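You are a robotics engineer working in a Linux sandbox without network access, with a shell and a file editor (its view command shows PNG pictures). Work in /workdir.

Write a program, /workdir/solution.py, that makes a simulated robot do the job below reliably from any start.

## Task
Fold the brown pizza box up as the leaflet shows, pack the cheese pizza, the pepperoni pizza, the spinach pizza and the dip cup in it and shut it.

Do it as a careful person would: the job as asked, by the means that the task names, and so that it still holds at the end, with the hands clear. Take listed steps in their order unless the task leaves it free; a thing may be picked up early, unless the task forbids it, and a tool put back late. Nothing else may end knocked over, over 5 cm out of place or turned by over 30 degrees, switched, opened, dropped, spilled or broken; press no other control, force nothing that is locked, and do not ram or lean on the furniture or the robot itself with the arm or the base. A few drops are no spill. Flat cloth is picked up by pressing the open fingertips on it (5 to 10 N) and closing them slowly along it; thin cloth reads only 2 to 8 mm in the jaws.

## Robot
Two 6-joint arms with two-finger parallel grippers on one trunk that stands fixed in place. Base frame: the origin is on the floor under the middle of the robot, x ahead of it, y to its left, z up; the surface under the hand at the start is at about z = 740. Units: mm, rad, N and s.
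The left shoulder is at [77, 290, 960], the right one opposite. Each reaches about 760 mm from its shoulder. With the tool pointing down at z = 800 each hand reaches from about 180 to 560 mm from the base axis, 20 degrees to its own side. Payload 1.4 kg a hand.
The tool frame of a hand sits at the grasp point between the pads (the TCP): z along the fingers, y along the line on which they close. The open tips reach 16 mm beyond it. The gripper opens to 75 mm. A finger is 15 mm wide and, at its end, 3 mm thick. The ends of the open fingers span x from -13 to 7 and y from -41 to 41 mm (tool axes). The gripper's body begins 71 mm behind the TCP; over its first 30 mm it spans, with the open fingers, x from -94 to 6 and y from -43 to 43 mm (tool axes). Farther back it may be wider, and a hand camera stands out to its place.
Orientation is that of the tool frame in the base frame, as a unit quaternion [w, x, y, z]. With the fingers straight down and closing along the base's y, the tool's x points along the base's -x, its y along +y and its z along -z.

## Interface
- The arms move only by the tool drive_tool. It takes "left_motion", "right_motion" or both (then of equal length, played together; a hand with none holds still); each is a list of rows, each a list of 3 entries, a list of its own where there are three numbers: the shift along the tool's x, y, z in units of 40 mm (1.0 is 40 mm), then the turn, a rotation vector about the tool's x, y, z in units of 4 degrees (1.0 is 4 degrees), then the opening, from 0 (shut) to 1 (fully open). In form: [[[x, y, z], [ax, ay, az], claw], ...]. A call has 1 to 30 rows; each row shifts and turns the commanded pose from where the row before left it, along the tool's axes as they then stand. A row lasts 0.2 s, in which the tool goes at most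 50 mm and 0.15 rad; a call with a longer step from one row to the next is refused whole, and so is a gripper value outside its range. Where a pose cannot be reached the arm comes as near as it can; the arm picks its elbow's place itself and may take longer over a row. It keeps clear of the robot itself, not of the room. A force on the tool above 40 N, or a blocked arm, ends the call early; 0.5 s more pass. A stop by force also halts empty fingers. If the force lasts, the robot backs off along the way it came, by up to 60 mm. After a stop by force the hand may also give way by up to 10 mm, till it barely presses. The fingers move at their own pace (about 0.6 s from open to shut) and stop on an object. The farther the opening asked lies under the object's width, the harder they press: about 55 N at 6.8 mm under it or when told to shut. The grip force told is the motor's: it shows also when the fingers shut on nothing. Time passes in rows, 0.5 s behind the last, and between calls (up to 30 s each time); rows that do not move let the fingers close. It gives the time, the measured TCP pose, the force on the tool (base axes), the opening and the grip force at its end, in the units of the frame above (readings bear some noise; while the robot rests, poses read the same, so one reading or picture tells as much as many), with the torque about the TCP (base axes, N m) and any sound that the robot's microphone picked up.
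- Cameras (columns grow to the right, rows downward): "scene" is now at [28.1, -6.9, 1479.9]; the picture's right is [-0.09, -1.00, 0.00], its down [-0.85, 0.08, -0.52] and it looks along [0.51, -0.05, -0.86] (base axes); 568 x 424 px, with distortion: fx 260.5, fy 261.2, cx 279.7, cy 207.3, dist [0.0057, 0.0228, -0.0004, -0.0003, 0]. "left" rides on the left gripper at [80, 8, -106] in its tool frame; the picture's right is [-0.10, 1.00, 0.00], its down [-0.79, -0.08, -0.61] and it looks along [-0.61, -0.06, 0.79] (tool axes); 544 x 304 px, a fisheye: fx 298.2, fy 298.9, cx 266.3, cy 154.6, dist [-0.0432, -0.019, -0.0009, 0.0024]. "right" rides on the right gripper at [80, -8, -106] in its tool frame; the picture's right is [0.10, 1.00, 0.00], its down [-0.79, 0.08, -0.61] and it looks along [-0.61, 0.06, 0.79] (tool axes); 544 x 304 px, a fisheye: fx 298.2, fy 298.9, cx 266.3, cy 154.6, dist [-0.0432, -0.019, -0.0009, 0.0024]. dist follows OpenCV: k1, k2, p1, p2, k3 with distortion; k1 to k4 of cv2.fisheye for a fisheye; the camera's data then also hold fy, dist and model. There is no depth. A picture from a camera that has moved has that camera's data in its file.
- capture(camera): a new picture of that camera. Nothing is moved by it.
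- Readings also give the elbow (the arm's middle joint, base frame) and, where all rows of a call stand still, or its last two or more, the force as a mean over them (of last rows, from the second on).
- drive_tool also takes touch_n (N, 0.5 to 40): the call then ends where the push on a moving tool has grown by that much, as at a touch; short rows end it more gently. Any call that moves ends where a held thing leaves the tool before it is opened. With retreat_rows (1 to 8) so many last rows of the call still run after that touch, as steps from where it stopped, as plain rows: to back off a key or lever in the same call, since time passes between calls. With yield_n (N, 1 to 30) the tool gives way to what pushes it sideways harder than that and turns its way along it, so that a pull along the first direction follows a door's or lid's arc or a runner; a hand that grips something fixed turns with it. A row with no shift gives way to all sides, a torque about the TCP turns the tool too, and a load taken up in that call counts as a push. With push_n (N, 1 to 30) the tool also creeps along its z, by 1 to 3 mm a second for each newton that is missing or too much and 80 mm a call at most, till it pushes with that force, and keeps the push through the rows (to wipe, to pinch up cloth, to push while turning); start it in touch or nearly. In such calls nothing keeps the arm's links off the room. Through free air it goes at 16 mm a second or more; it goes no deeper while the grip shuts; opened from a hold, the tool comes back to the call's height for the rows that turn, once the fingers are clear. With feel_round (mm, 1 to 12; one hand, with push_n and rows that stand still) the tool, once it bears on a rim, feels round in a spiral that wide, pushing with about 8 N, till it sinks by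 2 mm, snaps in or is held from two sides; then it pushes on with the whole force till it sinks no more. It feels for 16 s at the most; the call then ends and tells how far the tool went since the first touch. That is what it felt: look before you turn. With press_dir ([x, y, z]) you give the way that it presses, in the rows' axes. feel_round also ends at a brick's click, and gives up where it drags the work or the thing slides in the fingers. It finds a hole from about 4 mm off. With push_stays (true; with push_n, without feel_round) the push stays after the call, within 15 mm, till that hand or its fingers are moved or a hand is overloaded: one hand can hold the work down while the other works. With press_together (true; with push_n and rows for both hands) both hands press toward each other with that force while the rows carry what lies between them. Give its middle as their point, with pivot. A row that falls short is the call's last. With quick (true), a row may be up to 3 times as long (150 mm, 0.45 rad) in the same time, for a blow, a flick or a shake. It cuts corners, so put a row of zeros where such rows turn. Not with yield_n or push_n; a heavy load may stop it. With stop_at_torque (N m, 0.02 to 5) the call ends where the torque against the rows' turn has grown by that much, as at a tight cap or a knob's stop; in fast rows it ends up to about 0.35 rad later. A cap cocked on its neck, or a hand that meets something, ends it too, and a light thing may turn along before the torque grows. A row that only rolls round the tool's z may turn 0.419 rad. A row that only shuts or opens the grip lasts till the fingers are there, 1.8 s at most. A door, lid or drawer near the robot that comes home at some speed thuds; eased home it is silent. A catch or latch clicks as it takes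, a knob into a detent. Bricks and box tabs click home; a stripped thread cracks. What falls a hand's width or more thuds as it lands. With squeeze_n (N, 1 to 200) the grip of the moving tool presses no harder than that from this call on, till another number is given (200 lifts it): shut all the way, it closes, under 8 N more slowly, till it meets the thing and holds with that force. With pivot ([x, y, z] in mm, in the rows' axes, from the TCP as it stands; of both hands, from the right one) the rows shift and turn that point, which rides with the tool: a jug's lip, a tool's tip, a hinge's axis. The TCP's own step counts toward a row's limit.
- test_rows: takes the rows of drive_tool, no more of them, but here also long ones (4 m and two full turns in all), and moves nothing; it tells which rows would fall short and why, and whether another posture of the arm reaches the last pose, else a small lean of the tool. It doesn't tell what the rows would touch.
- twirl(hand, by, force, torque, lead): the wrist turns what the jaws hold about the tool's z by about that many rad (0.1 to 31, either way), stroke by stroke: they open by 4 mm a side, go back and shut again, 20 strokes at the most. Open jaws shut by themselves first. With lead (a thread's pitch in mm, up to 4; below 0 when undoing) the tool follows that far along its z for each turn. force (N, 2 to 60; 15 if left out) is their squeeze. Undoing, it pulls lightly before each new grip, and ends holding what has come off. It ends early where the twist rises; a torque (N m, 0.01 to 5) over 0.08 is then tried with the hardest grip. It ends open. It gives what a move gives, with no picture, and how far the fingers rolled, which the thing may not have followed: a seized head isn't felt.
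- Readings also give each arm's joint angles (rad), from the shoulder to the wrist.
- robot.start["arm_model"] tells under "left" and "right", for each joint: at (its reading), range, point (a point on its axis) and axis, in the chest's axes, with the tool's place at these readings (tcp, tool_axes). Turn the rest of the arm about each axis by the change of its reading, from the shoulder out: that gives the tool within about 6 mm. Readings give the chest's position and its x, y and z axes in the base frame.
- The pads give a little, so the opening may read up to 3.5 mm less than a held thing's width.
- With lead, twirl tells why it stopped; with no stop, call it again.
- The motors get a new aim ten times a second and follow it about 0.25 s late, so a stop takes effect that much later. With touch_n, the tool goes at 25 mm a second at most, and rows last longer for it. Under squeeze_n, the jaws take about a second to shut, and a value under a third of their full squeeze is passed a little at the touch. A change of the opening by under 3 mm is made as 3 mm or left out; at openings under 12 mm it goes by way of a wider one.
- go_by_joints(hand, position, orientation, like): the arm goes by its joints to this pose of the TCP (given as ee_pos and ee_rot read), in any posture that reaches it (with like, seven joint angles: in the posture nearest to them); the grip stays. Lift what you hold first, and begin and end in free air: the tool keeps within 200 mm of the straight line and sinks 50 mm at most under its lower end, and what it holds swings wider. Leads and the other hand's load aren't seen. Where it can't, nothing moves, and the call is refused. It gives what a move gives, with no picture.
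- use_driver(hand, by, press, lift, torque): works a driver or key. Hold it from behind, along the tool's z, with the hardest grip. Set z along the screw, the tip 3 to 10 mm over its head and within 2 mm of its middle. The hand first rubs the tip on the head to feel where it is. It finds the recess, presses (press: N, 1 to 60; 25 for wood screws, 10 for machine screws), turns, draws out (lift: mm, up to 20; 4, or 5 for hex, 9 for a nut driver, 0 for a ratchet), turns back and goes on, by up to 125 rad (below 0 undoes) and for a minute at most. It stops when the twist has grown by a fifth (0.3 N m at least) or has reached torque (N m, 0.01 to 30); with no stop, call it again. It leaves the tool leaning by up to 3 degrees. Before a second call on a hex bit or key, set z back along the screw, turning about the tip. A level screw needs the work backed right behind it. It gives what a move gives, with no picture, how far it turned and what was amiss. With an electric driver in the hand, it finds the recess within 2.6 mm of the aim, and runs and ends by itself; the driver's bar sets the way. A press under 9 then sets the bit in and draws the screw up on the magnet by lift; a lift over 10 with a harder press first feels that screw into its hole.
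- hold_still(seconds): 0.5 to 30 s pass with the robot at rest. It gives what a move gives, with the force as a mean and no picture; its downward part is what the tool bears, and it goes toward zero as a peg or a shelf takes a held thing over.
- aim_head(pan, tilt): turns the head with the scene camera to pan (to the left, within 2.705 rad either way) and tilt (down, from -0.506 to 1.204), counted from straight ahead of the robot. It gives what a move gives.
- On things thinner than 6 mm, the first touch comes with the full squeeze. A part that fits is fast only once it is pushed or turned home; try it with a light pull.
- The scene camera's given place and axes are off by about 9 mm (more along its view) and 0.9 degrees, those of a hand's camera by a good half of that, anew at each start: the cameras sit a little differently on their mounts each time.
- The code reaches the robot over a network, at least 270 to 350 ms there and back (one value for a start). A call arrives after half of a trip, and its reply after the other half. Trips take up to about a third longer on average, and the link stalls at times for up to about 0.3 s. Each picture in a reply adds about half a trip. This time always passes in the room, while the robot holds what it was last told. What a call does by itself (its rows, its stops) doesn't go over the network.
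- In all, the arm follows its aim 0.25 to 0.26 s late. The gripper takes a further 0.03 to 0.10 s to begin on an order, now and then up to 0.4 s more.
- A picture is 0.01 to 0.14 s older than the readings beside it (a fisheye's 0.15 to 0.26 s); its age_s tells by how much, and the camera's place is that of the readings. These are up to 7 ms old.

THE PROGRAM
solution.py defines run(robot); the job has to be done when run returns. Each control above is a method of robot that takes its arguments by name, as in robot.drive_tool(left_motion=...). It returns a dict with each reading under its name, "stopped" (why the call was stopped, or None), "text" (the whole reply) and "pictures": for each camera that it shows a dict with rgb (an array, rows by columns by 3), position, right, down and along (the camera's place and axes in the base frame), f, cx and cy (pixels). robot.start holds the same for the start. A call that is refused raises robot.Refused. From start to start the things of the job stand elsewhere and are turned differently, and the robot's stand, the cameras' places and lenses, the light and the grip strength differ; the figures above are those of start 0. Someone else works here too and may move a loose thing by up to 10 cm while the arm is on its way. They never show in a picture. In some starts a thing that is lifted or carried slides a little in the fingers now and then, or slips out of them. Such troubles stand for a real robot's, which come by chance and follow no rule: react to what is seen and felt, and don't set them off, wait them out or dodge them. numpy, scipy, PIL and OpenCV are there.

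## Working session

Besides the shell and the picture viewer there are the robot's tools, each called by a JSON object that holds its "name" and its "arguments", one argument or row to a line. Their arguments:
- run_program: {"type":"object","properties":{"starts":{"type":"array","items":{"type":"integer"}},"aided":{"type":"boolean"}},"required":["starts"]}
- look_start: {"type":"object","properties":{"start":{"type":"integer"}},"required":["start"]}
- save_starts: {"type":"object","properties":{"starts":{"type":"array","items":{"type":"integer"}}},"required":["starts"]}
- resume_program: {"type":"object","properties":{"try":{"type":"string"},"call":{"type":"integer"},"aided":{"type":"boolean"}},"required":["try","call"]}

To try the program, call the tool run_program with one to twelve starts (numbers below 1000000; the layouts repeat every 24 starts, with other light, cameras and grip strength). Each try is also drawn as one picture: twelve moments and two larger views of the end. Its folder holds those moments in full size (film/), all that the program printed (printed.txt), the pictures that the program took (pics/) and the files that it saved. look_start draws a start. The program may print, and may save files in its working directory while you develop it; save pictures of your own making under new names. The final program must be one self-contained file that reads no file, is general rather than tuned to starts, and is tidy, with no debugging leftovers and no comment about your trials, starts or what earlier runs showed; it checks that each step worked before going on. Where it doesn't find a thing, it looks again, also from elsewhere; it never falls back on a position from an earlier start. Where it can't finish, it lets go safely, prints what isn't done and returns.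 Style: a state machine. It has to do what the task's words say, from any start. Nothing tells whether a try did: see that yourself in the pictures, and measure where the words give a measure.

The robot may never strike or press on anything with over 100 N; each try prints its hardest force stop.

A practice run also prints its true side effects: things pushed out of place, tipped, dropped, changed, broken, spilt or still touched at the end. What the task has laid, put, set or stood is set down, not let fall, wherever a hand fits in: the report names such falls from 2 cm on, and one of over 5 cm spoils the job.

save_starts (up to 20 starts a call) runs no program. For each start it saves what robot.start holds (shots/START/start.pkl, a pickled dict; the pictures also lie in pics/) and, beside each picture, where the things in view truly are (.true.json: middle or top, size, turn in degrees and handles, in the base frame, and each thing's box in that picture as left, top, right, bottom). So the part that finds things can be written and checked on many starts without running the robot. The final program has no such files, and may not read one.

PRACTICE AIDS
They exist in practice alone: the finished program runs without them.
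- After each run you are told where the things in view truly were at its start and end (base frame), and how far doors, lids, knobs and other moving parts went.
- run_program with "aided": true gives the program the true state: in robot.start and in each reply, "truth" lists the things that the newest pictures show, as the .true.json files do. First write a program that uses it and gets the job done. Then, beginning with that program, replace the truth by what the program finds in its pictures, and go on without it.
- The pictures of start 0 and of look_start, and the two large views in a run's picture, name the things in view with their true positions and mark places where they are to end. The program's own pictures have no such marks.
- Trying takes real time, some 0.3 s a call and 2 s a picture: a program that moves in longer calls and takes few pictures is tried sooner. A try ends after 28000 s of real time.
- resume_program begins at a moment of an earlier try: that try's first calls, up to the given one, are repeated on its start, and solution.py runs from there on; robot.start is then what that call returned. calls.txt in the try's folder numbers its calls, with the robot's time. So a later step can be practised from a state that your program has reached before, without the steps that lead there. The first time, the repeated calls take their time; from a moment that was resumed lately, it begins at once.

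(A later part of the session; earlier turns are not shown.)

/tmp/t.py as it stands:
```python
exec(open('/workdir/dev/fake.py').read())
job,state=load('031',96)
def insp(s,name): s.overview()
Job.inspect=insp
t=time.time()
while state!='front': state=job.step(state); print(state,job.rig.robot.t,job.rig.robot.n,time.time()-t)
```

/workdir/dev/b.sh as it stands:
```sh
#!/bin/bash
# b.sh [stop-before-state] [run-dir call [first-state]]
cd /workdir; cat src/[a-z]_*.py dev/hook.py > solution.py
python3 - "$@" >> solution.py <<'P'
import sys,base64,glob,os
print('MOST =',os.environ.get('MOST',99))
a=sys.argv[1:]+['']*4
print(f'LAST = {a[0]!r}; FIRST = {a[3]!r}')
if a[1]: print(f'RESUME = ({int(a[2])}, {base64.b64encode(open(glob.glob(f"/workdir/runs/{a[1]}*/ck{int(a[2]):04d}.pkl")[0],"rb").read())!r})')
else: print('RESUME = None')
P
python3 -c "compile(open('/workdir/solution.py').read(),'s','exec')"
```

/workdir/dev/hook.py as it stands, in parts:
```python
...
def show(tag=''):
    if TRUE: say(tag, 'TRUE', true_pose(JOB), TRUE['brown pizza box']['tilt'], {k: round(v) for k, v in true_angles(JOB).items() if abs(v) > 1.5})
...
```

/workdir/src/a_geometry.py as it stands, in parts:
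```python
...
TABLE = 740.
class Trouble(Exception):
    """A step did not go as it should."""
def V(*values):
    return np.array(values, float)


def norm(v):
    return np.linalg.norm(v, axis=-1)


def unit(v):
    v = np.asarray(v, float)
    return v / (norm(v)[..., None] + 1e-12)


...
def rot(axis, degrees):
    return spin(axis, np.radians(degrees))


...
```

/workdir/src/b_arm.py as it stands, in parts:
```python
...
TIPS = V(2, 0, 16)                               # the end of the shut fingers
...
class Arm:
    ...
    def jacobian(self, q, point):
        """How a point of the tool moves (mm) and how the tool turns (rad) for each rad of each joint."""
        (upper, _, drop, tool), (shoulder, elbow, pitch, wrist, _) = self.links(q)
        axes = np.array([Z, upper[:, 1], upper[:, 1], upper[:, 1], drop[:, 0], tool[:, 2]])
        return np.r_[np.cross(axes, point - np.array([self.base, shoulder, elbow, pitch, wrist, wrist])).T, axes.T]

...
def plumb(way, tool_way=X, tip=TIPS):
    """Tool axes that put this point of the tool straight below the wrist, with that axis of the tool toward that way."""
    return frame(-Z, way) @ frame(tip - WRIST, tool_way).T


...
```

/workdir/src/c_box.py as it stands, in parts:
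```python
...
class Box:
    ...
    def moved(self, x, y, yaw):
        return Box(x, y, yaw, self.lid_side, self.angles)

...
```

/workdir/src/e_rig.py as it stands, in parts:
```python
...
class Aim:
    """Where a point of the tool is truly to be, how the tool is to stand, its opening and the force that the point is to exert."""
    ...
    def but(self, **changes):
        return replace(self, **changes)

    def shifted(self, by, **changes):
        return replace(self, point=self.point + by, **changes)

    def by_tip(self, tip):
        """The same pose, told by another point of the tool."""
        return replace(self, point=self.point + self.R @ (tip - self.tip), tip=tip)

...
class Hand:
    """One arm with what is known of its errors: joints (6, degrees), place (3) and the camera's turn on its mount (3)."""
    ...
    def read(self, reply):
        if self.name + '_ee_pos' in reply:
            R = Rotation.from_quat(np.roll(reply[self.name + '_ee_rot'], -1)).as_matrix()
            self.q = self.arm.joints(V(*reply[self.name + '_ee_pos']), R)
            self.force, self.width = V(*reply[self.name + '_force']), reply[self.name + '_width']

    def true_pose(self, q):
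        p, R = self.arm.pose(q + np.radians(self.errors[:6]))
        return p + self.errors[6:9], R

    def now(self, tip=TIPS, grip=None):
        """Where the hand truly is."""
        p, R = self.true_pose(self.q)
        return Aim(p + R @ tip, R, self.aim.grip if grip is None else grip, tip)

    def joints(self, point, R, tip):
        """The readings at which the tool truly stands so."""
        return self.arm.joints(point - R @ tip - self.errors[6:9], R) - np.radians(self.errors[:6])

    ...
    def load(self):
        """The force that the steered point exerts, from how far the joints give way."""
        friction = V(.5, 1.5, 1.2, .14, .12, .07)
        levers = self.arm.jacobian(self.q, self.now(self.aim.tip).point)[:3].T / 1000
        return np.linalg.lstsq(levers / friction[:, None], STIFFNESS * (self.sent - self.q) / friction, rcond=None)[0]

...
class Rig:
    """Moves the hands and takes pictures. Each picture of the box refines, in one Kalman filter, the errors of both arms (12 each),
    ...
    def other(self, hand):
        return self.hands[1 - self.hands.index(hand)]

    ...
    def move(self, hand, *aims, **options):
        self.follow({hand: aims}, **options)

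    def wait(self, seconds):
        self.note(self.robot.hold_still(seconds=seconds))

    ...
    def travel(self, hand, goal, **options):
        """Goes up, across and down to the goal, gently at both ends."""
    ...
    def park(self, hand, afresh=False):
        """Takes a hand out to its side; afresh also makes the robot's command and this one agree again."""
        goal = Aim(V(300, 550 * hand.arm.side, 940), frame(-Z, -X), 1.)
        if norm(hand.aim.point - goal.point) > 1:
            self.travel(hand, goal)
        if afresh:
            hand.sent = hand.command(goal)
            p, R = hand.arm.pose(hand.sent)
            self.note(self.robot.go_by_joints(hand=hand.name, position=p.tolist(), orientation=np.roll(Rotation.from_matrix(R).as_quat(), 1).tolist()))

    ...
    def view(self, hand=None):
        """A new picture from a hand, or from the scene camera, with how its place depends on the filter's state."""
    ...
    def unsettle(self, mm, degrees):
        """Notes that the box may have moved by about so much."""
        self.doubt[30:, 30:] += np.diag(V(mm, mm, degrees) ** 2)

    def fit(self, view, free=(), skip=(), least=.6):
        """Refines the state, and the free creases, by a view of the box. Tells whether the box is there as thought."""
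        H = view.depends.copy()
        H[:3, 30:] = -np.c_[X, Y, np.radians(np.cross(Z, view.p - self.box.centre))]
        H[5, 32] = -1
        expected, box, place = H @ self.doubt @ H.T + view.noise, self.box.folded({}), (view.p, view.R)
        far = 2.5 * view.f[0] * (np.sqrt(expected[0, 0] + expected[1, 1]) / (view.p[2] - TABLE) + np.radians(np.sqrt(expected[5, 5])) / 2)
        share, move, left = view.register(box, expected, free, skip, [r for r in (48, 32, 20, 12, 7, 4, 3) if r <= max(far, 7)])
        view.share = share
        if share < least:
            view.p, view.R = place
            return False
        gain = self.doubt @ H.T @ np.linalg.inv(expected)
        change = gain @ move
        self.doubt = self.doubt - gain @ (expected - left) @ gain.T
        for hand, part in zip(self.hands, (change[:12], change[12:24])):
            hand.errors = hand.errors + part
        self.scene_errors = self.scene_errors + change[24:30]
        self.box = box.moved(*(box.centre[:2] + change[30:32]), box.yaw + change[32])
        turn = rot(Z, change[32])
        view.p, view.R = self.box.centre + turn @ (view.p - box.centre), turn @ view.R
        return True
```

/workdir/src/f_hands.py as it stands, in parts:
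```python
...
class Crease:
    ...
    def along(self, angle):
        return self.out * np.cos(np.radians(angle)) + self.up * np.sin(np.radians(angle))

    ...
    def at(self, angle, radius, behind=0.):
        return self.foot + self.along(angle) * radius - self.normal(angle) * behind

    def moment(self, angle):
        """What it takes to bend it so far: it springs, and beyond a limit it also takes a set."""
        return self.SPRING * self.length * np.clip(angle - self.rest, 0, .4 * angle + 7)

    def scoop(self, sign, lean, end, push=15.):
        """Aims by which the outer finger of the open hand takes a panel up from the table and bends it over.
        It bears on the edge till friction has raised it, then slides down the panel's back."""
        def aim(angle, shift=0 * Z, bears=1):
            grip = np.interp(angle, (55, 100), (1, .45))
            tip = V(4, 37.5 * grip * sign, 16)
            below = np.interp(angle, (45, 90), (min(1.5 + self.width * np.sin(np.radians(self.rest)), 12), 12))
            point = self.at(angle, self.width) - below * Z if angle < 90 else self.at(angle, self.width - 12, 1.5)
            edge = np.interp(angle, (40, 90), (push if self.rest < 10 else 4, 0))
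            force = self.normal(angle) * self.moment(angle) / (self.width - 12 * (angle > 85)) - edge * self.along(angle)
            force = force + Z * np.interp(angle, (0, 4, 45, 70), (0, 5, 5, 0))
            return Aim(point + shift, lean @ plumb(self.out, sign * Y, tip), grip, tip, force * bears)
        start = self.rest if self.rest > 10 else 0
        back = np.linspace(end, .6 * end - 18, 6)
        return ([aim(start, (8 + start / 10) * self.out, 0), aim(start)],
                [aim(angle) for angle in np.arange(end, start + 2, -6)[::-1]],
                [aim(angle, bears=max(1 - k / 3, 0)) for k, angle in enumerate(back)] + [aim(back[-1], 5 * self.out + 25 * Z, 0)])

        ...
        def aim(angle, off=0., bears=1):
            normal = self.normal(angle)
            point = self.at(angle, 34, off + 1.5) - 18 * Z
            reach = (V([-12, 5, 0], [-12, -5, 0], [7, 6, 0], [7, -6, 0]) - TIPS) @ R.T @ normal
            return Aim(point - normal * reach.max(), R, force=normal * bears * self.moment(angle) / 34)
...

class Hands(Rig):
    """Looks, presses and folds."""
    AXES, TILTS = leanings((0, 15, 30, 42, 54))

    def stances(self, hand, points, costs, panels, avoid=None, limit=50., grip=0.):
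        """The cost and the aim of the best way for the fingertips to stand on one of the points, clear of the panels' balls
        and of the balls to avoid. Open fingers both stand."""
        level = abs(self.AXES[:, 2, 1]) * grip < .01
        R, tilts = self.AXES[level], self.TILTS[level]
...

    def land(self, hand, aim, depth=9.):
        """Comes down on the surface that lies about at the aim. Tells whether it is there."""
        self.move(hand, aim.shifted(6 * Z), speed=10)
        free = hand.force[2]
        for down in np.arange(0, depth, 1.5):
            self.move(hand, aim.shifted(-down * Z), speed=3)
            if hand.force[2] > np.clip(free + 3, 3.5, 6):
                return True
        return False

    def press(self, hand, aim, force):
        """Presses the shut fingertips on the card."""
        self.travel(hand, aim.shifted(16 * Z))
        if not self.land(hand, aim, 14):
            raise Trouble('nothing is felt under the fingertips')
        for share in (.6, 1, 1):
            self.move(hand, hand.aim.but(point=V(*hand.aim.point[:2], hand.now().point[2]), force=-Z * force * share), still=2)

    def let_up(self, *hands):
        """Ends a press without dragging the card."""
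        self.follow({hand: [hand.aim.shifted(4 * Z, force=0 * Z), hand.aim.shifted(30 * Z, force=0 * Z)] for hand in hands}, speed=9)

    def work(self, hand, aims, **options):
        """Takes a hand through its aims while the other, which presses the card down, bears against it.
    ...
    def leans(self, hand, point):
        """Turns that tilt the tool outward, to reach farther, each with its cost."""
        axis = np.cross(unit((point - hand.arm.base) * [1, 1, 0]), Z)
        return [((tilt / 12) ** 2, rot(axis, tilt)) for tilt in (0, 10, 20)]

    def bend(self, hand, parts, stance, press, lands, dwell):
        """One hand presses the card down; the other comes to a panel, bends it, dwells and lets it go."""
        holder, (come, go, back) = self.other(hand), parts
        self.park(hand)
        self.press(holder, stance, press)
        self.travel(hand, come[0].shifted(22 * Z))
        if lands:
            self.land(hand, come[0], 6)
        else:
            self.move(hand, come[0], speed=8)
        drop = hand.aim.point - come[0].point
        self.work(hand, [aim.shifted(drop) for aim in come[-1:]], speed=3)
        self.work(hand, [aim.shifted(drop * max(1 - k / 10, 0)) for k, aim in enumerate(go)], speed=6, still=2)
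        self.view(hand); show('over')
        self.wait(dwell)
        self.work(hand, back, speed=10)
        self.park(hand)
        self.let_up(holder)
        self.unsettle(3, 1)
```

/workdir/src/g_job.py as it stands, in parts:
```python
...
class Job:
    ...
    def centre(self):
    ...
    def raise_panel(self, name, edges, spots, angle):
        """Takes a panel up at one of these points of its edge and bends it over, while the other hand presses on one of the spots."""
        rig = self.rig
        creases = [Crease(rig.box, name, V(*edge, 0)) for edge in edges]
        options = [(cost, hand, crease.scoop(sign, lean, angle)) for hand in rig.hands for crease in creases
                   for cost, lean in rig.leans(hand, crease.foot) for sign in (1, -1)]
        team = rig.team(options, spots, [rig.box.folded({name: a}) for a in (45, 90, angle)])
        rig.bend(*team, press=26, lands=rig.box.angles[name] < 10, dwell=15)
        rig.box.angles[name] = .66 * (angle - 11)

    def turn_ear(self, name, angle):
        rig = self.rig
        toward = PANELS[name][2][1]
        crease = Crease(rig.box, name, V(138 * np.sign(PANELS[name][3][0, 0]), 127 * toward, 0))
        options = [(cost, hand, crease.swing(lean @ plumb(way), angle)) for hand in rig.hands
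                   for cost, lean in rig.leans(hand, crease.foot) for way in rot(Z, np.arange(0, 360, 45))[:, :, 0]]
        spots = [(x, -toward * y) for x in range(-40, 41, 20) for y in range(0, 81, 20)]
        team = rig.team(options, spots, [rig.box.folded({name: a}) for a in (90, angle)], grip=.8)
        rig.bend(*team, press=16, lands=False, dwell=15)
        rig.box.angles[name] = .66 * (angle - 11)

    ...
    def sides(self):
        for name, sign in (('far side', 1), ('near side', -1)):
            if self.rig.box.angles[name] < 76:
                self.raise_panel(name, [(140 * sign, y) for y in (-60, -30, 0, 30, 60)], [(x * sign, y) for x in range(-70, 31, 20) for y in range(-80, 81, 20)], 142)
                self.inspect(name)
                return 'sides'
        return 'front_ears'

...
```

```bash
cd /workdir; cat $(ls -d runs/*/ | tail -1)detail.txt | grep " bend " | cut -c1-170
```

```text
#110 bend r aim [140.  -60.   -4.5] off [-6.9 -1.4 -0.5] f [-15.  -0.   0.] load [-13.4   0.2  -1.4] F [12.5 -0.7  7.4] w 75.0
#110 bend l aim [-70.  -60.   -0.2] off [-0.6  4.4 -0.7] f [  9.   0. -26.] load [  8.7  -1.  -24.2] F [-9.   1.9 29.2] w 0.0
#111 bend r aim [ 63.7 -60.   25.2] off [-49.6  -9.9 -14.3] f [ -8.   -0.  -10.2] load [ 0.5 -0.3  0.5] F [ 3.1  0.6 -1.6] w 34.2
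#111 bend l aim [-70.  -60.   -0.2] off [-2.3  4.2 -1.2] f [  4.8   0.  -26. ] load [  5.   -0.8 -24.8] F [-6.2  2.7 27.7] w 0.0
#114 bend r aim [115.3 -60.   64.5] off [-0.2 -1.6 -2.2] f [0. 0. 0.] load [-0.8  0.3  3.7] F [ 0.6  1.8 -3. ] w 63.8
#114 bend l aim [-70.  -60.   -0.2] off [-4.5  3.8 -2.1] f [  0.   0. -26.] load [  1.2  -0.8 -25.7] F [-1.3  1.5 27.1] w 0.0
#139 bend r aim [140.  -60.   -4.5] off [-7.3 -1.   0. ] f [-15.   0.   0.] load [-13.4   0.1  -2.1] F [11.8 -0.5  6.4] w 75.0
#139 bend l aim [-70.  -60.   -0.2] off [ 0.3  5.1 -0.1] f [  9.  -0. -26.] load [  8.5  -1.1 -24.5] F [-8.1 -0.4 28. ] w 0.0
#140 bend r aim [ 63.7 -60.   25.2] off [-49.2 -10.1 -13.5] f [ -8.   -0.  -10.2] load [ 0.4 -0.1 -0.5] F [ 2.8  1.1 -2.4] w 33.3
#140 bend l aim [-70.  -60.   -0.2] off [-1.7  4.1 -0.5] f [  4.8   0.  -26. ] load [  4.9  -0.7 -25.3] F [-4.5 -0.2 29. ] w 0.0
#143 bend r aim [115.3 -60.   64.5] off [ 0.1 -0.4 -1.4] f [0. 0. 0.] load [-0.3  0.1  2.4] F [-0.5  0.5 -2.3] w 64.3
#143 bend l aim [-70.  -60.   -0.2] off [-3.   4.1 -1.7] f [  0.   0. -26.] load [  0.7  -0.9 -25.3] F [-2.   1.6 26.6] w 0.0
#168 bend r aim [140.  -60.   -4.6] off [-7.8 -0.4 -0.3] f [-15.   0.   0.] load [-13.   -0.1  -1.7] F [14.7 -0.7  5.5] w 75.0
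#168 bend l aim [-70. -60.  -0.] off [0.1 3.4 0.9] f [  9.  -0. -26.] load [  8.6  -1.1 -24.4] F [-9.5  2.4 28.5] w 0.0
#169 bend r aim [ 75.  -58.4  32.9] off [0. 0. 0.] f [0. 0. 0.] load [0. 0. 0.] F [-4.8 -0.6  0.8] w 67.0
#169 bend l aim [-68.  -60.    6.2] off [0. 0. 0.] f [0. 0. 0.] load [0. 0. 0.] F [ 0.3 -1.   4.4] w 0.0
```

```bash
cd /workdir; grep " land r" runs/035*/detail.txt | head -6| cut -c1-170;  grep " land r" runs/034*/detail.txt | cut -c1-170; python3 - <<'P'
import pickle,numpy as np
from PIL import Image
ims=[pickle.load(open(f,'rb'))['rgb'] for f in ['/workdir/runs/034_start4/view0111.pkl','/workdir/runs/034_start4/view0137.pkl','/workdir/runs/035_start4/view0112.pkl','/workdir/runs/034_start4/view0142.pkl']]
Image.fromarray(np.vstack([np.hstack(ims[:2]),np.hstack(ims[2:])])).resize((1632,912),Image.LANCZOS).save('/tmp/m.png')
P
```

```text
#105 land r aim [148. -60.   6.] off [-2.2 -1.7  3.1] f [0. 0. 0.] load [ 1.1  0.8 -5. ] F [-2.2 -1.   3.2] w 75.0
#106 land r aim [148. -60.   0.] off [-1.6 -1.7  2.7] f [0. 0. 0.] load [ 1.2  0.8 -4.6] F [-3.  -0.3  1.8] w 75.0
#107 land r aim [148.  -60.   -1.5] off [-1.8 -1.5  2.3] f [0. 0. 0.] load [ 1.   0.7 -3.9] F [-3.3 -1.3  1.7] w 75.0
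#108 land r aim [148. -60.  -3.] off [-2.  -1.2  2.2] f [0. 0. 0.] load [ 1.   0.6 -3.7] F [0.7 0.4 2.1] w 75.0
#109 land r aim [148.  -60.   -4.5] off [-1.6 -1.7  2.7] f [0. 0. 0.] load [ 1.2  0.9 -4.6] F [-3.1 -0.3  2.5] w 75.0
#134 land r aim [148. -60.   6.] off [-0.8 -1.8  3.8] f [0. 0. 0.] load [ 1.7  1.1 -6.2] F [0.3 0.4 1.8] w 74.8
#104 land r aim [148. -60.   6.] off [-1.5 -2.   2.9] f [0. 0. 0.] load [ 0.9  0.9 -4.6] F [-1.7 -0.9  2.3] w 75.0
#105 land r aim [148. -60.   0.] off [-0.9 -2.   2.8] f [0. 0. 0.] load [ 0.9  0.9 -4.4] F [-0.9  1.6  3. ] w 75.0
#106 land r aim [148.  -60.   -1.5] off [-1.3 -2.1  3.3] f [0. 0. 0.] load [ 1.1  1.  -5.2] F [-0.  -0.8  2.7] w 75.0
#107 land r aim [148. -60.  -3.] off [-1.5 -1.7  1.9] f [0. 0. 0.] load [ 0.6  0.7 -2.9] F [-1.  -1.5  2.6] w 75.0
#108 land r aim [148.  -60.   -4.5] off [-2.3 -1.3  2.5] f [0. 0. 0.] load [ 1.   0.6 -4.1] F [2.1 0.8 2.2] w 75.0
#130 land r aim [-148.   30.    6.] off [-1.9 -1.1  1.3] f [0. 0. 0.] load [ 0.8  0.9 -6.2] F [-0.7 -0.4  2.5] w 74.6
#131 land r aim [-148.   30.    0.] off [-1.8 -1.3  0.8] f [0. 0. 0.] load [ 0.7  0.8 -4.7] F [ 0.5 -1.5  2.5] w 74.6
#132 land r aim [-148.    30.    -1.5] off [-1.9 -0.5  0.9] f [0. 0. 0.] load [ 0.6  0.4 -4.1] F [-0.5 -0.2  3.2] w 74.6
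#133 land r aim [-148.   30.   -3.] off [-1.6 -0.5  1.4] f [0. 0. 0.] load [ 0.8  0.8 -6.5] F [-0.4  0.3  3. ] w 74.6
#134 land r aim [-148.    30.    -4.5] off [-1.8 -0.8  1.5] f [0. 0. 0.] load [ 0.8  0.8 -7.1] F [0.6 0.1 2.6] w 74.6
```

View /tmp/m.png

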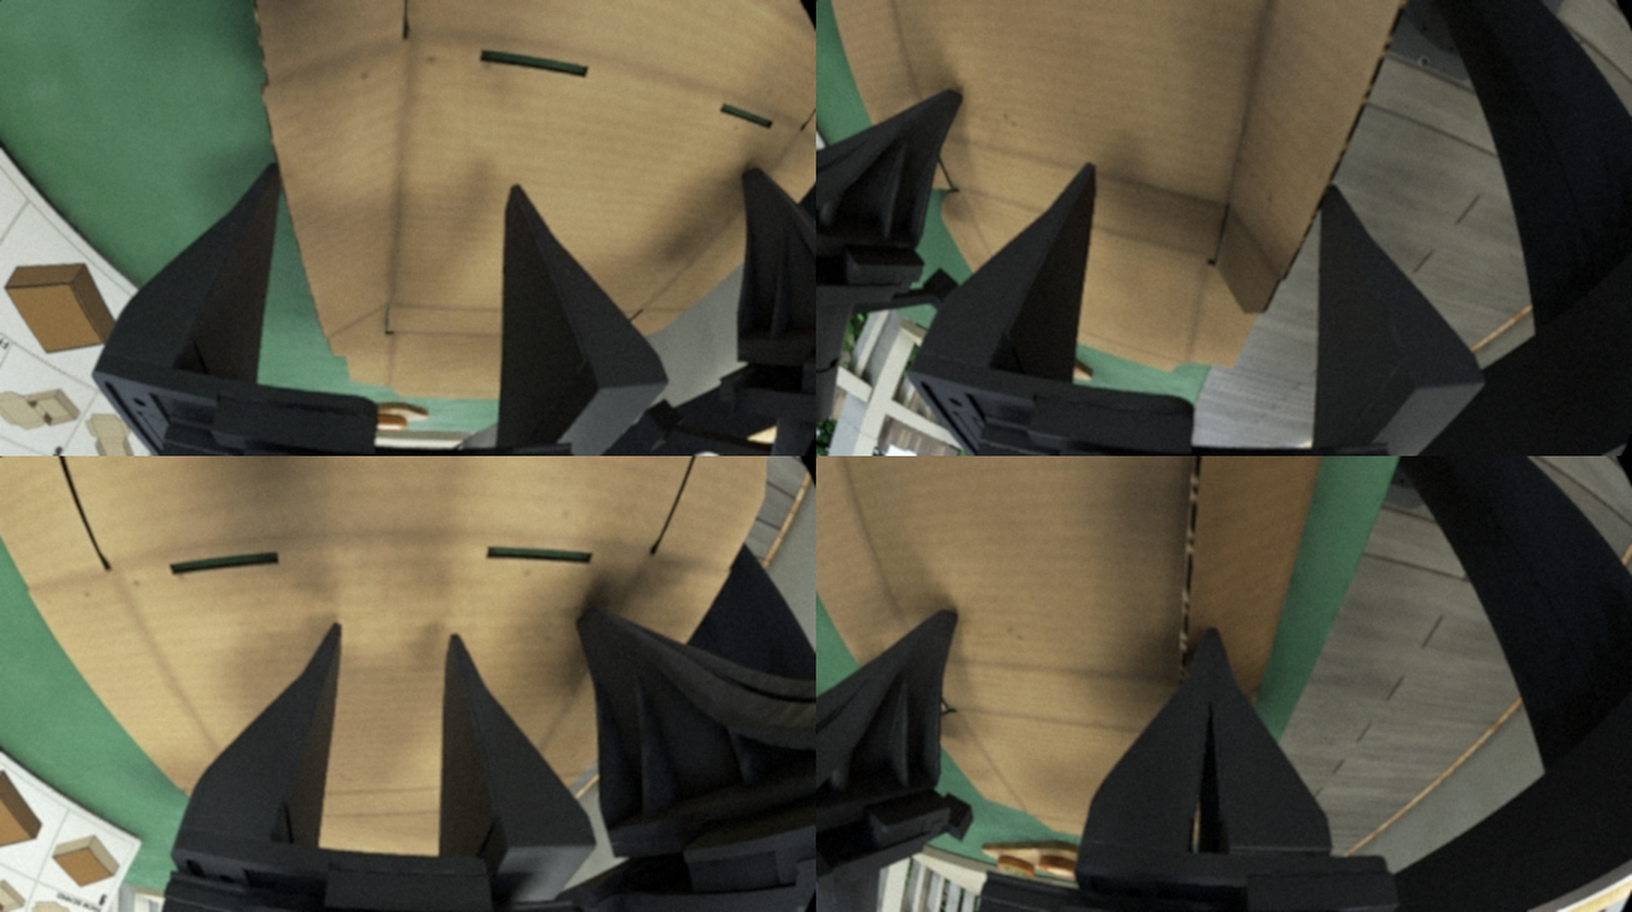

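```bash
cd /workdir; python3 - <<'P'
s=open('/workdir/src/e_rig.py').read()
a=s.index("        gain = self.doubt @ H.T @ np.linalg.inv(expected)")
s=s[:a]+'''        self.box = box
        self.correct(H, expected, move, left)
        turn = rot(Z, self.box.yaw - box.yaw)
        view.p, view.R = self.box.centre + turn @ (view.p - box.centre), turn @ view.R
        return True

    def felt(self, hand, height):
        """Refines the state by a touch of the steered point at a known height."""
        point, H, first = hand.now(hand.aim.tip).point, np.zeros((1, len(self.doubt))), 12 * self.hands.index(hand)
        H[0, first:first + 9] = *np.radians(hand.arm.jacobian(hand.q, point)[2]), *Z
        if abs(height - point[2]) < 6:
            self.correct(H, H @ self.doubt @ H.T + 1, V(height - point[2]), 0)

    def correct(self, H, expected, found, left):
        gain = self.doubt @ H.T @ np.linalg.inv(expected)
        change = gain @ found
        self.doubt = self.doubt - gain @ (expected - left) @ gain.T
        for hand, part in zip(self.hands, (change[:12], change[12:24])):
            q = hand.joints(hand.aim.point, hand.aim.R, hand.aim.tip)
            hand.errors = hand.errors + part
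            p, R = hand.true_pose(q)
            hand.aim = hand.aim.but(point=p + R @ hand.aim.tip, R=R)
        self.scene_errors = self.scene_errors + change[24:30]
        self.box = self.box.moved(*(self.box.centre[:2] + change[30:32]), self.box.yaw + change[32])
'''
s=s.replace("if norm(hand.aim.point - goal.point) > 1:","if norm(hand.aim.point - goal.point) > 25:")
open('/workdir/src/e_rig.py','w').write(s)
s=open('/workdir/src/f_hands.py').read()
s=s.replace("""    def land(self, hand, aim, depth=9.):""","""    def land(self, hand, aim, depth=15.):""").replace("""        self.move(hand, aim.shifted(6 * Z), speed=10)
        free = hand.force[2]
        for down in np.arange(0, depth, 1.5):
            self.move(hand, aim.shifted(-down * Z), speed=3)
            if hand.force[2] > np.clip(free + 3, 3.5, 6):
                return True
""","""        self.move(hand, aim.shifted(5 * Z), speed=10)
        free = hand.force[2]
        for down in np.arange(1, depth, 1.7):
            self.move(hand, aim.shifted(-down * Z), speed=3)
            if hand.force[2] > np.clip(free + 3, 4.5, 6):
                self.felt(hand, aim.point[2] - .5)
                return True
""").replace("self.land(hand, aim, 14)","self.land(hand, aim)")
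s=s.replace("""        if lands:
            self.land(hand, come[0], 6)
        else:
            self.move(hand, come[0], speed=8)
        drop = hand.aim.point - come[0].point
        self.work(hand, [aim.shifted(drop) for aim in come[-1:]], speed=3)
        self.work(hand, [aim.shifted(drop * max(1 - k / 10, 0)) for k, aim in enumerate(go)], speed=6, still=2)
""","""        if not lands:
            self.move(hand, come[0], speed=8)
        elif come[0].point[0] < self.table_edge:
            self.move(hand, come[0].shifted(-7 * Z), speed=8)
        else:
            self.land(hand, come[0])
        drop = hand.aim.point - come[0].point
        self.work(hand, [aim.shifted(drop) for aim in come[-1:]], speed=3)
        go = [aim.shifted(drop * np.clip(1.5 - k / 8, 0, 1)) for k, aim in enumerate(go)]
        for part in (go[:4], go[4:9], go[9:]):
            self.work(hand, part, speed=5, still=0)
            show('part')
            if (hand.now(hand.aim.tip).point - hand.aim.point) @ unit(hand.aim.force) > 20:
                self.work(hand, [hand.aim.but(force=0 * Z)], speed=10)
                raise Trouble('the finger has slipped off the card')
""").replace("            show('part')\n","")
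open('/workdir/src/f_hands.py','w').write(s)
P
sed -i 's/press=26/press=22/' src/g_job.py; python3 /tmp/t.py; MOST=6 dev/b.sh front 031 96
```

```text
team 2.3 right [148. -60.   0.] [-0.04, 0.31, -0.95] holder [-70. -60.   3.] [0.25, -0.25, -0.94]
Traceback (most recent call last):
  File "/tmp/t.py", line 6, in <module>
    while state!='front': state=job.step(state); print(state,job.rig.robot.t,job.rig.robot.n,time.time()-t)
                                ~~~~~~~~^^^^^^^
  File "<string>", line 12, in step
  File "<string>", line 94, in sides
  File "<string>", line 67, in raise_panel
  File "<string>", line 257, in bend
Trouble: the finger has slipped off the card
```

{"name": "resume_program", "arguments": {
  "try": "031_start4",
  "call": 96,
  "aided": true
}}

```text
start 4: the program ran to its end; ended at 223 s after 16 calls; force stops 1, the hardest at 40 N; side effects: pizza box is still touched; picture: runs/036_start4/film.png
truly, at the start (base frame, mm): brown pizza box middle [466.0, -72.0, 741.0], turned 5.0 degrees; cheese pizza middle [469.0, 381.0, 760.0], turned -53.0 degrees; brown pizza box inside top [466.0, -70.0, 743.0], turned 5.0 degrees; pepperoni pizza middle [594.0, -483.0, 760.0], turned 113.0 degrees; spinach pizza middle [548.0, 441.0, 760.0], turned 27.0 degrees; dip cup middle [498.0, -454.0, 762.0], turned 73.0 degrees; brown pizza box left front ear middle [362.0, -204.0, 741.0], turned to -0.0 degrees (shut 90.0, open 0.0); brown pizza box left side middle [351.0, -82.0, 741.0], turned to 0.0 degrees (shut 90.0, open 0.0); brown pizza box front wall middle [477.0, -192.0, 741.0], turned to -0.0 degrees (shut 90.0, open 0.0); brown pizza box wall top middle [479.0, -219.0, 741.0], turned to -0.0 degrees (shut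 90.0, open 0.0); brown pizza box inner wall middle [482.0, -246.0, 741.0], turned to 0.0 degrees (shut 90.0, open 0.0); brown pizza box left back ear middle [340.0, 37.0, 741.0], turned to 0.0 degrees (shut 90.0, open 0.0); brown pizza box right front ear middle [592.0, -183.0, 741.0], turned to -0.0 degrees (shut 90.0, open 0.0); brown pizza box back wall middle [454.0, 49.0, 741.0], turned to -0.0 degrees (shut 90.0, open 0.0); brown pizza box right side middle [581.0, -61.0, 741.0], turned to 0.0 degrees (shut 90.0, open 0.0); brown pizza box lid flap middle [433.0, 274.0, 741.0], turned to 0.0 degrees (shut 90.0, open 0.0)
truly, at the end (base frame, mm): brown pizza box middle [399.0, -86.0, 741.0], turned 2.0 degrees; cheese pizza middle [469.0, 381.0, 760.0], turned -53.0 degrees; brown pizza box inside top [399.0, -85.0, 743.0], turned 2.0 degrees; pepperoni pizza middle [594.0, -483.0, 760.0], turned 113.0 degrees; spinach pizza middle [548.0, 441.0, 760.0], turned 27.0 degrees; dip cup middle [498.0, -454.0, 762.0], turned 73.0 degrees; brown pizza box left side middle [284.0, -90.0, 742.0], turned to 0.6 degrees (shut 90.0, open 0.0); brown pizza box left front ear middle [287.0, -212.0, 742.0], turned to 0.0 degrees (shut 90.0, open 0.0); brown pizza box right side middle [515.0, -83.0, 742.0], turned to 0.0 degrees (shut 90.0, open 0.0); brown pizza box right front ear middle [518.0, -205.0, 742.0], turned to 1.2 degrees (shut 90.0, open 0.0); brown pizza box front wall middle [403.0, -207.0, 742.0], turned to 0.6 degrees (shut 90.0, open 0.0); brown pizza box wall top middle [403.0, -234.0, 742.0], turned to -0.1 degrees (shut 90.0, open 0.0); brown pizza box inner wall middle [404.0, -261.0, 742.0], turned to -0.0 degrees (shut 90.0, open 0.0); brown pizza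 box left back ear middle [280.0, 31.0, 742.0], turned to 0.0 degrees (shut 90.0, open 0.0); brown pizza box right back ear middle [511.0, 37.0, 742.0], turned to 1.3 degrees (shut 90.0, open 0.0); brown pizza box back wall middle [396.0, 34.0, 741.0], turned to 0.0 degrees (shut 90.0, open 0.0)
truly, parts that move: brown pizza box left front ear turns from 90 (shut) to 0 (open) degrees: -0 at the start, -0 to -0 on the way, 0 at the end; brown pizza box left side turns from 90 (shut) to 0 (open) degrees: 0 at the start, 0 to 5.8 on the way, 0.6 at the end; brown pizza box front wall turns from 90 (shut) to 0 (open) degrees: -0 at the start, -0 to 1 on the way, 0.6 at the end; brown pizza box wall top turns from 90 (shut) to 0 (open) degrees: -0 at the start, -0.1 to -0 on the way, -0.1 at the end; brown pizza box inner wall turns from 90 (shut) to 0 (open) degrees: 0 at the start, 0 to 0 on the way, -0 at the end; brown pizza box left back ear turns from 90 (shut) to 0 (open) degrees: 0 at the start, 0 to 0 on the way, 0 at the end; brown pizza box right front ear turns from 90 (shut) to 0 (open) degrees: -0 at the start, -0 to 1.2 on the way, 1.2 at the end; brown pizza box back wall turns from 90 (shut) to 0 (open) degrees: -0 at the start, -0 to 1.6 on the way, 0 at the end
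#96 team 2.3 right [148. -60.   0.] [-0.04, 0.31, -0.95] holder [-70. -60.   3.] [0.25, -0.25, -0.94]
Traceback (most recent call last):
  File "solution.py", line 1178, in follow_hook
    try: _follow(self, plans, *a, **k)
         ~~~~~~~^^^^^^^^^^^^^^^^^^^^^^
  File "solution.py", line 629, in follow
    self.play(paths, still, **options)
    ~~~~~~~~~^^^^^^^^^^^^^^^^^^^^^^^^^
  File "solution.py", line 617, in play
    raise Trouble(f'a move ended early: {reply["stopped"] or reply["text"]}')
<run_path>.Trouble: a move ended early: stopped in row 3 (left hand): the force on the tool passed its limit at 40 N (the readings are from after the stop); the commanded pose is now the measured one
```

```bash
cd /workdir; cat $(ls -d runs/*/ | tail -1)detail.txt | grep " bend " | cut -c1-170
```

```text
#109 bend r aim [139.5 -58.7  -5.3] off [-7.6 -2.1  0.1] f [-15.   -0.1   0. ] load [-13.1   0.4  -2.7] F [13.6 -0.7  8.2] w 75.0
#109 bend l aim [-70.7 -60.4   0.3] off [0.5 3.8 0.6] f [  9.    0.1 -22. ] load [  9.   -1.4 -21.7] F [-9.7  2.1 25.4] w 0.0
#110 bend r aim [136.  -58.7  12.9] off [-1.7 -1.3 -5.8] f [-14.8  -0.1   1.6] load [-16.3  -0.4  11. ] F [14.8 -0.8 -5. ] w 75.0
#110 bend l aim [-70.7 -60.4   0.3] off [0.4 3.8 0.7] f [  8.9   0.1 -22. ] load [  9.   -1.5 -21.9] F [-10.    1.2  25.5] w 0.0
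#111 bend r aim [121.1 -58.8  33.9] off [10.7 -1.1 -3.5] f [-10.4  -0.1  -2.8] load [-15.8  -0.2   8.7] F [16.2  0.4 -2.1] w 75.0
#111 bend l aim [-70.7 -60.4   0.3] off [-1.3  3.5  1.4] f [  6.2   0.  -22. ] load [  7.   -1.2 -23.2] F [-7.3  3.2 27.8] w 0.0
#112 bend r aim [ 86.7 -57.7  33.5] off [0. 0. 0.] f [0. 0. 0.] load [0. 0. 0.] F [-5.6 -0.7  1.5] w 61.2
#112 bend l aim [-68.9 -59.6   4.8] off [0. 0. 0.] f [0. 0. 0.] load [0. 0. 0.] F [ 0.9 -5.   6.1] w 0.0
```

```bash
cd /workdir; sed -i 's/for x in range(-70, 31, 20) for y in range(-80, 81, 20)\], 142/for x in range(-35, 26, 15) for y in range(-80, 81, 20)], 142/' src/g_job.py; cat >> dev/fake.py <<'E'
_now=Hand.now
Hand.now=lambda s,tip=TIPS,grip=None: s.aim.by_tip(tip).but(force=0*Z) if hasattr(s,'aim') else _now(s,tip,grip)
Rig.felt=lambda *a: None
E
python3 /tmp/t.py
```

```text
team 3.7 right [148.  -0.   0.] [-0.05, 0.33, -0.94] holder [-35. -40.   3.] [0.63, -0.17, -0.75]
sides 66.7 19 4.670743465423584
team 2.2 left [-148.   30.    0.] [0.28, -0.38, -0.88] holder [35. 20.  3.] [-0.17, 0.42, -0.89]
sides 132.15 37 15.452827215194702
front_ears 132.15 37 15.452856063842773
team 1.1 right [ 114.6 -127.    28.7] [0.25, -0.0, -0.97] holder [20. 80.  3.] [0.25, -0.0, -0.97]
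front_ears 192.59999999999994 55 16.489741802215576
team 1.2 right [-116.3 -127.    28.6] [0.17, -0.17, -0.97] holder [40. 80.  3.] [0.25, -0.0, -0.97]
front_ears 253.2499999999999 73 17.568912267684937
front 253.2499999999999 73 17.568936109542847
```

```bash
cd /workdir; MOST=6 dev/b.sh front 031 96
```

```text
(no output)
```

{"name": "resume_program", "arguments": {
  "try": "031_start4",
  "call": 96,
  "aided": true
}}

```text
start 4: the program ran to its end; ended at 228 s after 18 calls; force stops 0; side effects: pizza box is still touched; picture: runs/037_start4/film.png
truly, at the start (base frame, mm): brown pizza box middle [466.0, -72.0, 741.0], turned 5.0 degrees; cheese pizza middle [469.0, 381.0, 760.0], turned -53.0 degrees; brown pizza box inside top [466.0, -70.0, 743.0], turned 5.0 degrees; pepperoni pizza middle [594.0, -483.0, 760.0], turned 113.0 degrees; spinach pizza middle [548.0, 441.0, 760.0], turned 27.0 degrees; dip cup middle [498.0, -454.0, 762.0], turned 73.0 degrees; brown pizza box left front ear middle [362.0, -204.0, 741.0], turned to -0.0 degrees (shut 90.0, open 0.0); brown pizza box left side middle [351.0, -82.0, 741.0], turned to 0.0 degrees (shut 90.0, open 0.0); brown pizza box front wall middle [477.0, -192.0, 741.0], turned to -0.0 degrees (shut 90.0, open 0.0); brown pizza box wall top middle [479.0, -219.0, 741.0], turned to -0.0 degrees (shut 90.0, open 0.0); brown pizza box inner wall middle [482.0, -246.0, 741.0], turned to 0.0 degrees (shut 90.0, open 0.0); brown pizza box left back ear middle [340.0, 37.0, 741.0], turned to 0.0 degrees (shut 90.0, open 0.0); brown pizza box right front ear middle [592.0, -183.0, 741.0], turned to -0.0 degrees (shut 90.0, open 0.0); brown pizza box back wall middle [454.0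, 49.0, 741.0], turned to -0.0 degrees (shut 90.0, open 0.0); brown pizza box right side middle [581.0, -61.0, 741.0], turned to 0.0 degrees (shut 90.0, open 0.0); brown pizza box lid flap middle [433.0, 274.0, 741.0], turned to 0.0 degrees (shut 90.0, open 0.0)
truly, at the end (base frame, mm): brown pizza box middle [400.0, -87.0, 741.0], turned 2.0 degrees; cheese pizza middle [469.0, 381.0, 760.0], turned -53.0 degrees; brown pizza box inside top [400.0, -85.0, 743.0], turned 2.0 degrees; pepperoni pizza middle [594.0, -483.0, 760.0], turned 113.0 degrees; spinach pizza middle [548.0, 441.0, 760.0], turned 27.0 degrees; dip cup middle [498.0, -454.0, 762.0], turned 73.0 degrees; brown pizza box right side middle [515.0, -84.0, 744.0], turned to 5.6 degrees (shut 90.0, open 0.0); brown pizza box left side middle [284.0, -90.0, 742.0], turned to 0.0 degrees (shut 90.0, open 0.0); brown pizza box front wall middle [403.0, -208.0, 742.0], turned to 0.0 degrees (shut 90.0, open 0.0); brown pizza box left front ear middle [288.0, -213.0, 742.0], turned to 0.0 degrees (shut 90.0, open 0.0); brown pizza box wall top middle [404.0, -235.0, 742.0], turned to -0.0 degrees (shut 90.0, open 0.0); brown pizza box right back ear middle [511.0, 36.0, 744.0], turned to 0.0 degrees (shut 90.0, open 0.0); brown pizza box right front ear middle [518.0, -206.0, 744.0], turned to -0.0 degrees (shut 90.0, open 0.0); brown pizza box inner wall middle [405.0, -262.0, 742.0], turned to -0.0 degrees (shut 90.0, open 0.0); brown pizza box back wall middle [396.0, 34.0, 741.0], turned to 0.0 degrees (shut 90.0, open 0.0); brown pizza box left back ear middle [281.0, 30.0, 742.0], turned to 0.0 degrees (shut 90.0, open 0.0)
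truly, parts that move: brown pizza box left front ear turns from 90 (shut) to 0 (open) degrees: -0 at the start, -0 to -0 on the way, 0 at the end; brown pizza box left side turns from 90 (shut) to 0 (open) degrees: 0 at the start, 0 to 0 on the way, 0 at the end; brown pizza box front wall turns from 90 (shut) to 0 (open) degrees: -0 at the start, -0 to -0 on the way, 0 at the end; brown pizza box wall top turns from 90 (shut) to 0 (open) degrees: -0 at the start, -0 to -0 on the way, -0 at the end; brown pizza box inner wall turns from 90 (shut) to 0 (open) degrees: 0 at the start, 0 to 0 on the way, -0 at the end; brown pizza box left back ear turns from 90 (shut) to 0 (open) degrees: 0 at the start, 0 to 0 on the way, 0 at the end; brown pizza box right front ear turns from 90 (shut) to 0 (open) degrees: -0 at the start, -0 to -0 on the way, -0 at the end; brown pizza box back wall turns from 90 (shut) to 0 (open) degrees: -0 at the start, -0 to -0 on the way, 0 at the end
#96 team 3.7 right [148.  -0.   0.] [-0.05, 0.33, -0.94] holder [-35. -40.   3.] [0.63, -0.17, -0.75]
Traceback (most recent call last):
  File "solution.py", line 1118, in sides
    self.raise_panel(name, [(140 * sign, y) for y in (-60, -30, 0, 30, 60)], [(x * sign, y) for x in range(-35, 26, 15) for y in range(-80, 81, 20)], 142)
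    ~~~~~~~~~~~~~~~~^^^^^^^^^^^^^^^^^^^^^^^^^^^^^^^^^^^^^^^^^^^^^^^^^^^^^^^^^^^^^^^^^^^^^^^^^^^^^^^^^^^^^^^^^^^^^^^^^^^^^^^^^^^^^^^^^^^^^^^^^^^^^^^^^^^^^^
  File "solution.py", line 1091, in raise_panel
    rig.bend(*team, press=22, lands=rig.box.angles[name] < 10, dwell=15)
    ~~~~~~~~^^^^^^^^^^^^^^^^^^^^^^^^^^^^^^^^^^^^^^^^^^^^^^^^^^^^^^^^^^^^
  File "solution.py", line 1018, in bend
    raise Trouble('the finger has slipped off the card')
<run_path>.Trouble: the finger has slipped off the card
```

```bash
cd /workdir; cat $(ls -d runs/*/ | tail -1)detail.txt | grep " bend " | cut -c1-170
```

```text
#111 bend r aim [139.8   1.6  -8.4] off [-5.2 -4.9  2.8] f [-15.   -3.7   0. ] load [-12.5  -1.6  -6.9] F [ 9.1 -0.6  9.8] w 75.0
#111 bend l aim [-35.3 -41.2   0.3] off [1.7 1.4 0.2] f [  9.    2.2 -22. ] load [  7.5   2.1 -19.6] F [-11.9   1.2  24.2] w 0.0
#112 bend r aim [136.2   1.6   9.8] off [ 0.6 -3.9 -6.1] f [-14.8  -3.7   1.6] load [-17.2  -3.4  11.1] F [12.8  0.6 -4.7] w 75.0
#112 bend l aim [-35.3 -41.2   0.3] off [1.7 1.4 0.4] f [  8.9   2.2 -22. ] load [  7.8   2.  -20.3] F [-11.2   0.3  25.3] w 0.0
#113 bend r aim [121.2   1.4  32.4] off [-48.  -19.2 -12.7] f [-10.4  -2.8  -2.8] load [-0.1  0.5  2.7] F [ 7.6  1.9 -2.5] w 75.0
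#113 bend l aim [-35.3 -41.2   0.3] off [ 0.6  0.6 -0.1] f [  6.2   1.7 -22. ] load [  6.5   1.2 -21.6] F [-9.   1.9 25.1] w 0.0
#114 bend r aim [121.2   1.4  32.4] off [-4.  -0.8 -0.9] f [0. 0. 0.] load [ 1.2  0.2 -0.4] F [-2.  -1.1 -1.4] w 75.0
#114 bend l aim [-35.3 -41.2   0.3] off [-1.2 -0.3 -0.8] f [  0.   0. -22.] load [  1.   -0.  -22.5] F [-4.8  3.2 25.1] w 0.0
```

```bash
cd /workdir; python3 - <<'P'
s=open('/workdir/src/f_hands.py').read()
a=s.index("    def scoop("); b=s.index("class Hands(")
s=s[:a]+'''    def scoop(self, sign, lean, end, hangs):
        """Strokes by which the outer finger of the open hand takes a panel up and bends it over. A panel that lies on the table is
        first pried up by friction on its edge, so that the finger can get under it."""
        def aim(angle, under, push, shift=0 * Z, bears=1):
            grip = np.interp(angle, (55, 100), (1, .45))
            tip = V(4, 37.5 * grip * sign, 16)
            point = self.at(angle, self.width) - np.interp(angle, (35, 90), (under, 12)) * Z
            point = point if angle < 90 else self.at(angle, self.width - 12, 1.5)
            force = self.normal(angle) * self.moment(angle) / np.interp(angle, (75, 90), (self.width, self.width - 12))
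            force = force - np.interp(angle, (30, 85), (push, 0)) * self.along(angle) + np.interp(angle, (45, 80), (5, 0)) * Z
            force = force * bears if point[2] > TABLE + .5 or hangs else V(*force[:2] * bears, -7)
            return Aim(point + shift, rot(self.out, lean) @ plumb(self.out, sign * Y, tip), grip, tip, force)

        strokes, start = [], max(self.rest, 0)
        if start < 6 and not hangs:
            strokes = [[aim(0, 1.5, 0, 8 * self.out, 0)], [aim(0, 1.5, 15)], [aim(angle, 1.5, 15) for angle in range(5, 31, 5)],
                       [aim(28, 1.5, 0, shift * self.out, 0) for shift in (3, 13)]]
            start = 9
        under = 8 if hangs else min(1.5 + self.width * np.sin(np.radians(start)), 12)
        arc = [aim(angle, under, 7) for angle in np.arange(end, start + 2, -6)[::-1]]
        back = np.linspace(end, .6 * end - 18, 6)
        return [*strokes, [aim(start, under, 0, (8 + start / 10) * self.out, 0)], [aim(start, under, 7)], arc[:len(arc) // 3], arc[len(arc) // 3:],
                [aim(angle, 12, 0, bears=max(1 - k / 3, 0)) for k, angle in enumerate(back)] + [aim(back[-1], 12, 0, 5 * self.out + 25 * Z, 0)]]

    def swing(self, R, end):
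        """Strokes by which the shut fingertips push an upright ear round its crease."""
        def aim(angle, off=0., bears=1):
            normal = self.normal(angle)
            point = self.at(angle, 34, off + 1.5) - 18 * Z
            reach = (V([-12, 5, 0], [-12, -5, 0], [7, 6, 0], [7, -6, 0]) - TIPS) @ R.T @ normal
            return Aim(point - normal * reach.max(), R, force=normal * bears * self.moment(angle) / 34)

        back = np.linspace(end, .6 * end - 22, 6)
        return [[aim(self.rest, 9, 0)], [aim(angle) for angle in np.arange(end, self.rest - 1, -8)[::-1]],
                [aim(angle, bears=max(1 - k / 3, 0)) for k, angle in enumerate(back)] + [aim(back[-1], 2, 0).shifted(32 * Z)]]


'''+s[b:]
a=s.index("    def bend(")
s=s[:a]+'''    def bend(self, hand, strokes, stance, press, dwell):
        """One hand presses the card down; the other makes its strokes on a panel, and dwells before the last, which lets it go."""
        holder, first, offset = self.other(hand), strokes[0][0].but(force=0 * Z), 0 * Z
        self.park(hand)
        self.press(holder, stance, press)
        self.travel(hand, first.shifted(22 * Z))
        if strokes[0][0].force[2] < 0 and self.land(hand, first):
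            offset = (hand.now(first.tip).point[2] - TABLE) * Z
        for stroke in strokes[:-1]:
            self.work(hand, [aim.shifted(offset) for aim in stroke], speed=5)
            if (hand.now(hand.aim.tip).point - hand.aim.point) @ unit(hand.aim.force) > 20 and hand.aim.point[2] > TABLE + 25:
                self.work(hand, [hand.aim.but(force=0 * Z)], speed=10)
                raise Trouble('the finger has slipped off the card')
        self.view(hand); show('over')
        self.wait(dwell)
        self.work(hand, strokes[-1], speed=10)
        self.park(hand)
        self.let_up(holder)
        self.unsettle(3, 1)
'''
open('/workdir/src/f_hands.py','w').write(s)
s=open('/workdir/src/g_job.py').read()
s=s.replace("""(cost, hand, crease.scoop(sign, lean, angle)) for hand in rig.hands for crease in creases
                   for cost, lean in rig.leans(hand, crease.foot) for sign in (1, -1)]""","""(abs(lean) / 12, hand, crease.scoop(sign, lean, angle, crease.at(0, crease.width + 10)[0] < rig.table_edge))
                   for hand in rig.hands for crease in creases for lean in (0, -14, 14) for sign in (1, -1)]""").replace(" lands=rig.box.angles[name] < 10,","").replace(" lands=False,","")
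open('/workdir/src/g_job.py','w').write(s)
P
python3 /tmp/t.py;  MOST=6 dev/b.sh front 031 96
```

```text
team 3.5 right [148. -60.   0.] [-0.2, 0.47, -0.86] holder [-35. -80.   3.] [0.48, -0.25, -0.84]
sides 75.9 23 4.263753890991211
team 2.9 left [-148.   -60.    -6.5] [0.2, -0.47, -0.86] holder [ 35. -60.   3.] [-0.17, 0.42, -0.89]
   guard 38 3 7
sides 140.90000000000003 40 13.623476266860962
front_ears 140.90000000000003 40 13.623510360717773
team 1.1 right [ 114.6 -127.    28.7] [0.25, -0.0, -0.97] holder [20. 80.  3.] [0.25, -0.0, -0.97]
front_ears 198.99999999999997 55 14.716146469116211
team 1.2 right [-116.3 -127.    28.6] [0.17, -0.17, -0.97] holder [40. 80.  3.] [0.25, -0.0, -0.97]
front_ears 258.1499999999999 71 15.803409576416016
front 258.1499999999999 71 15.803434133529663
```

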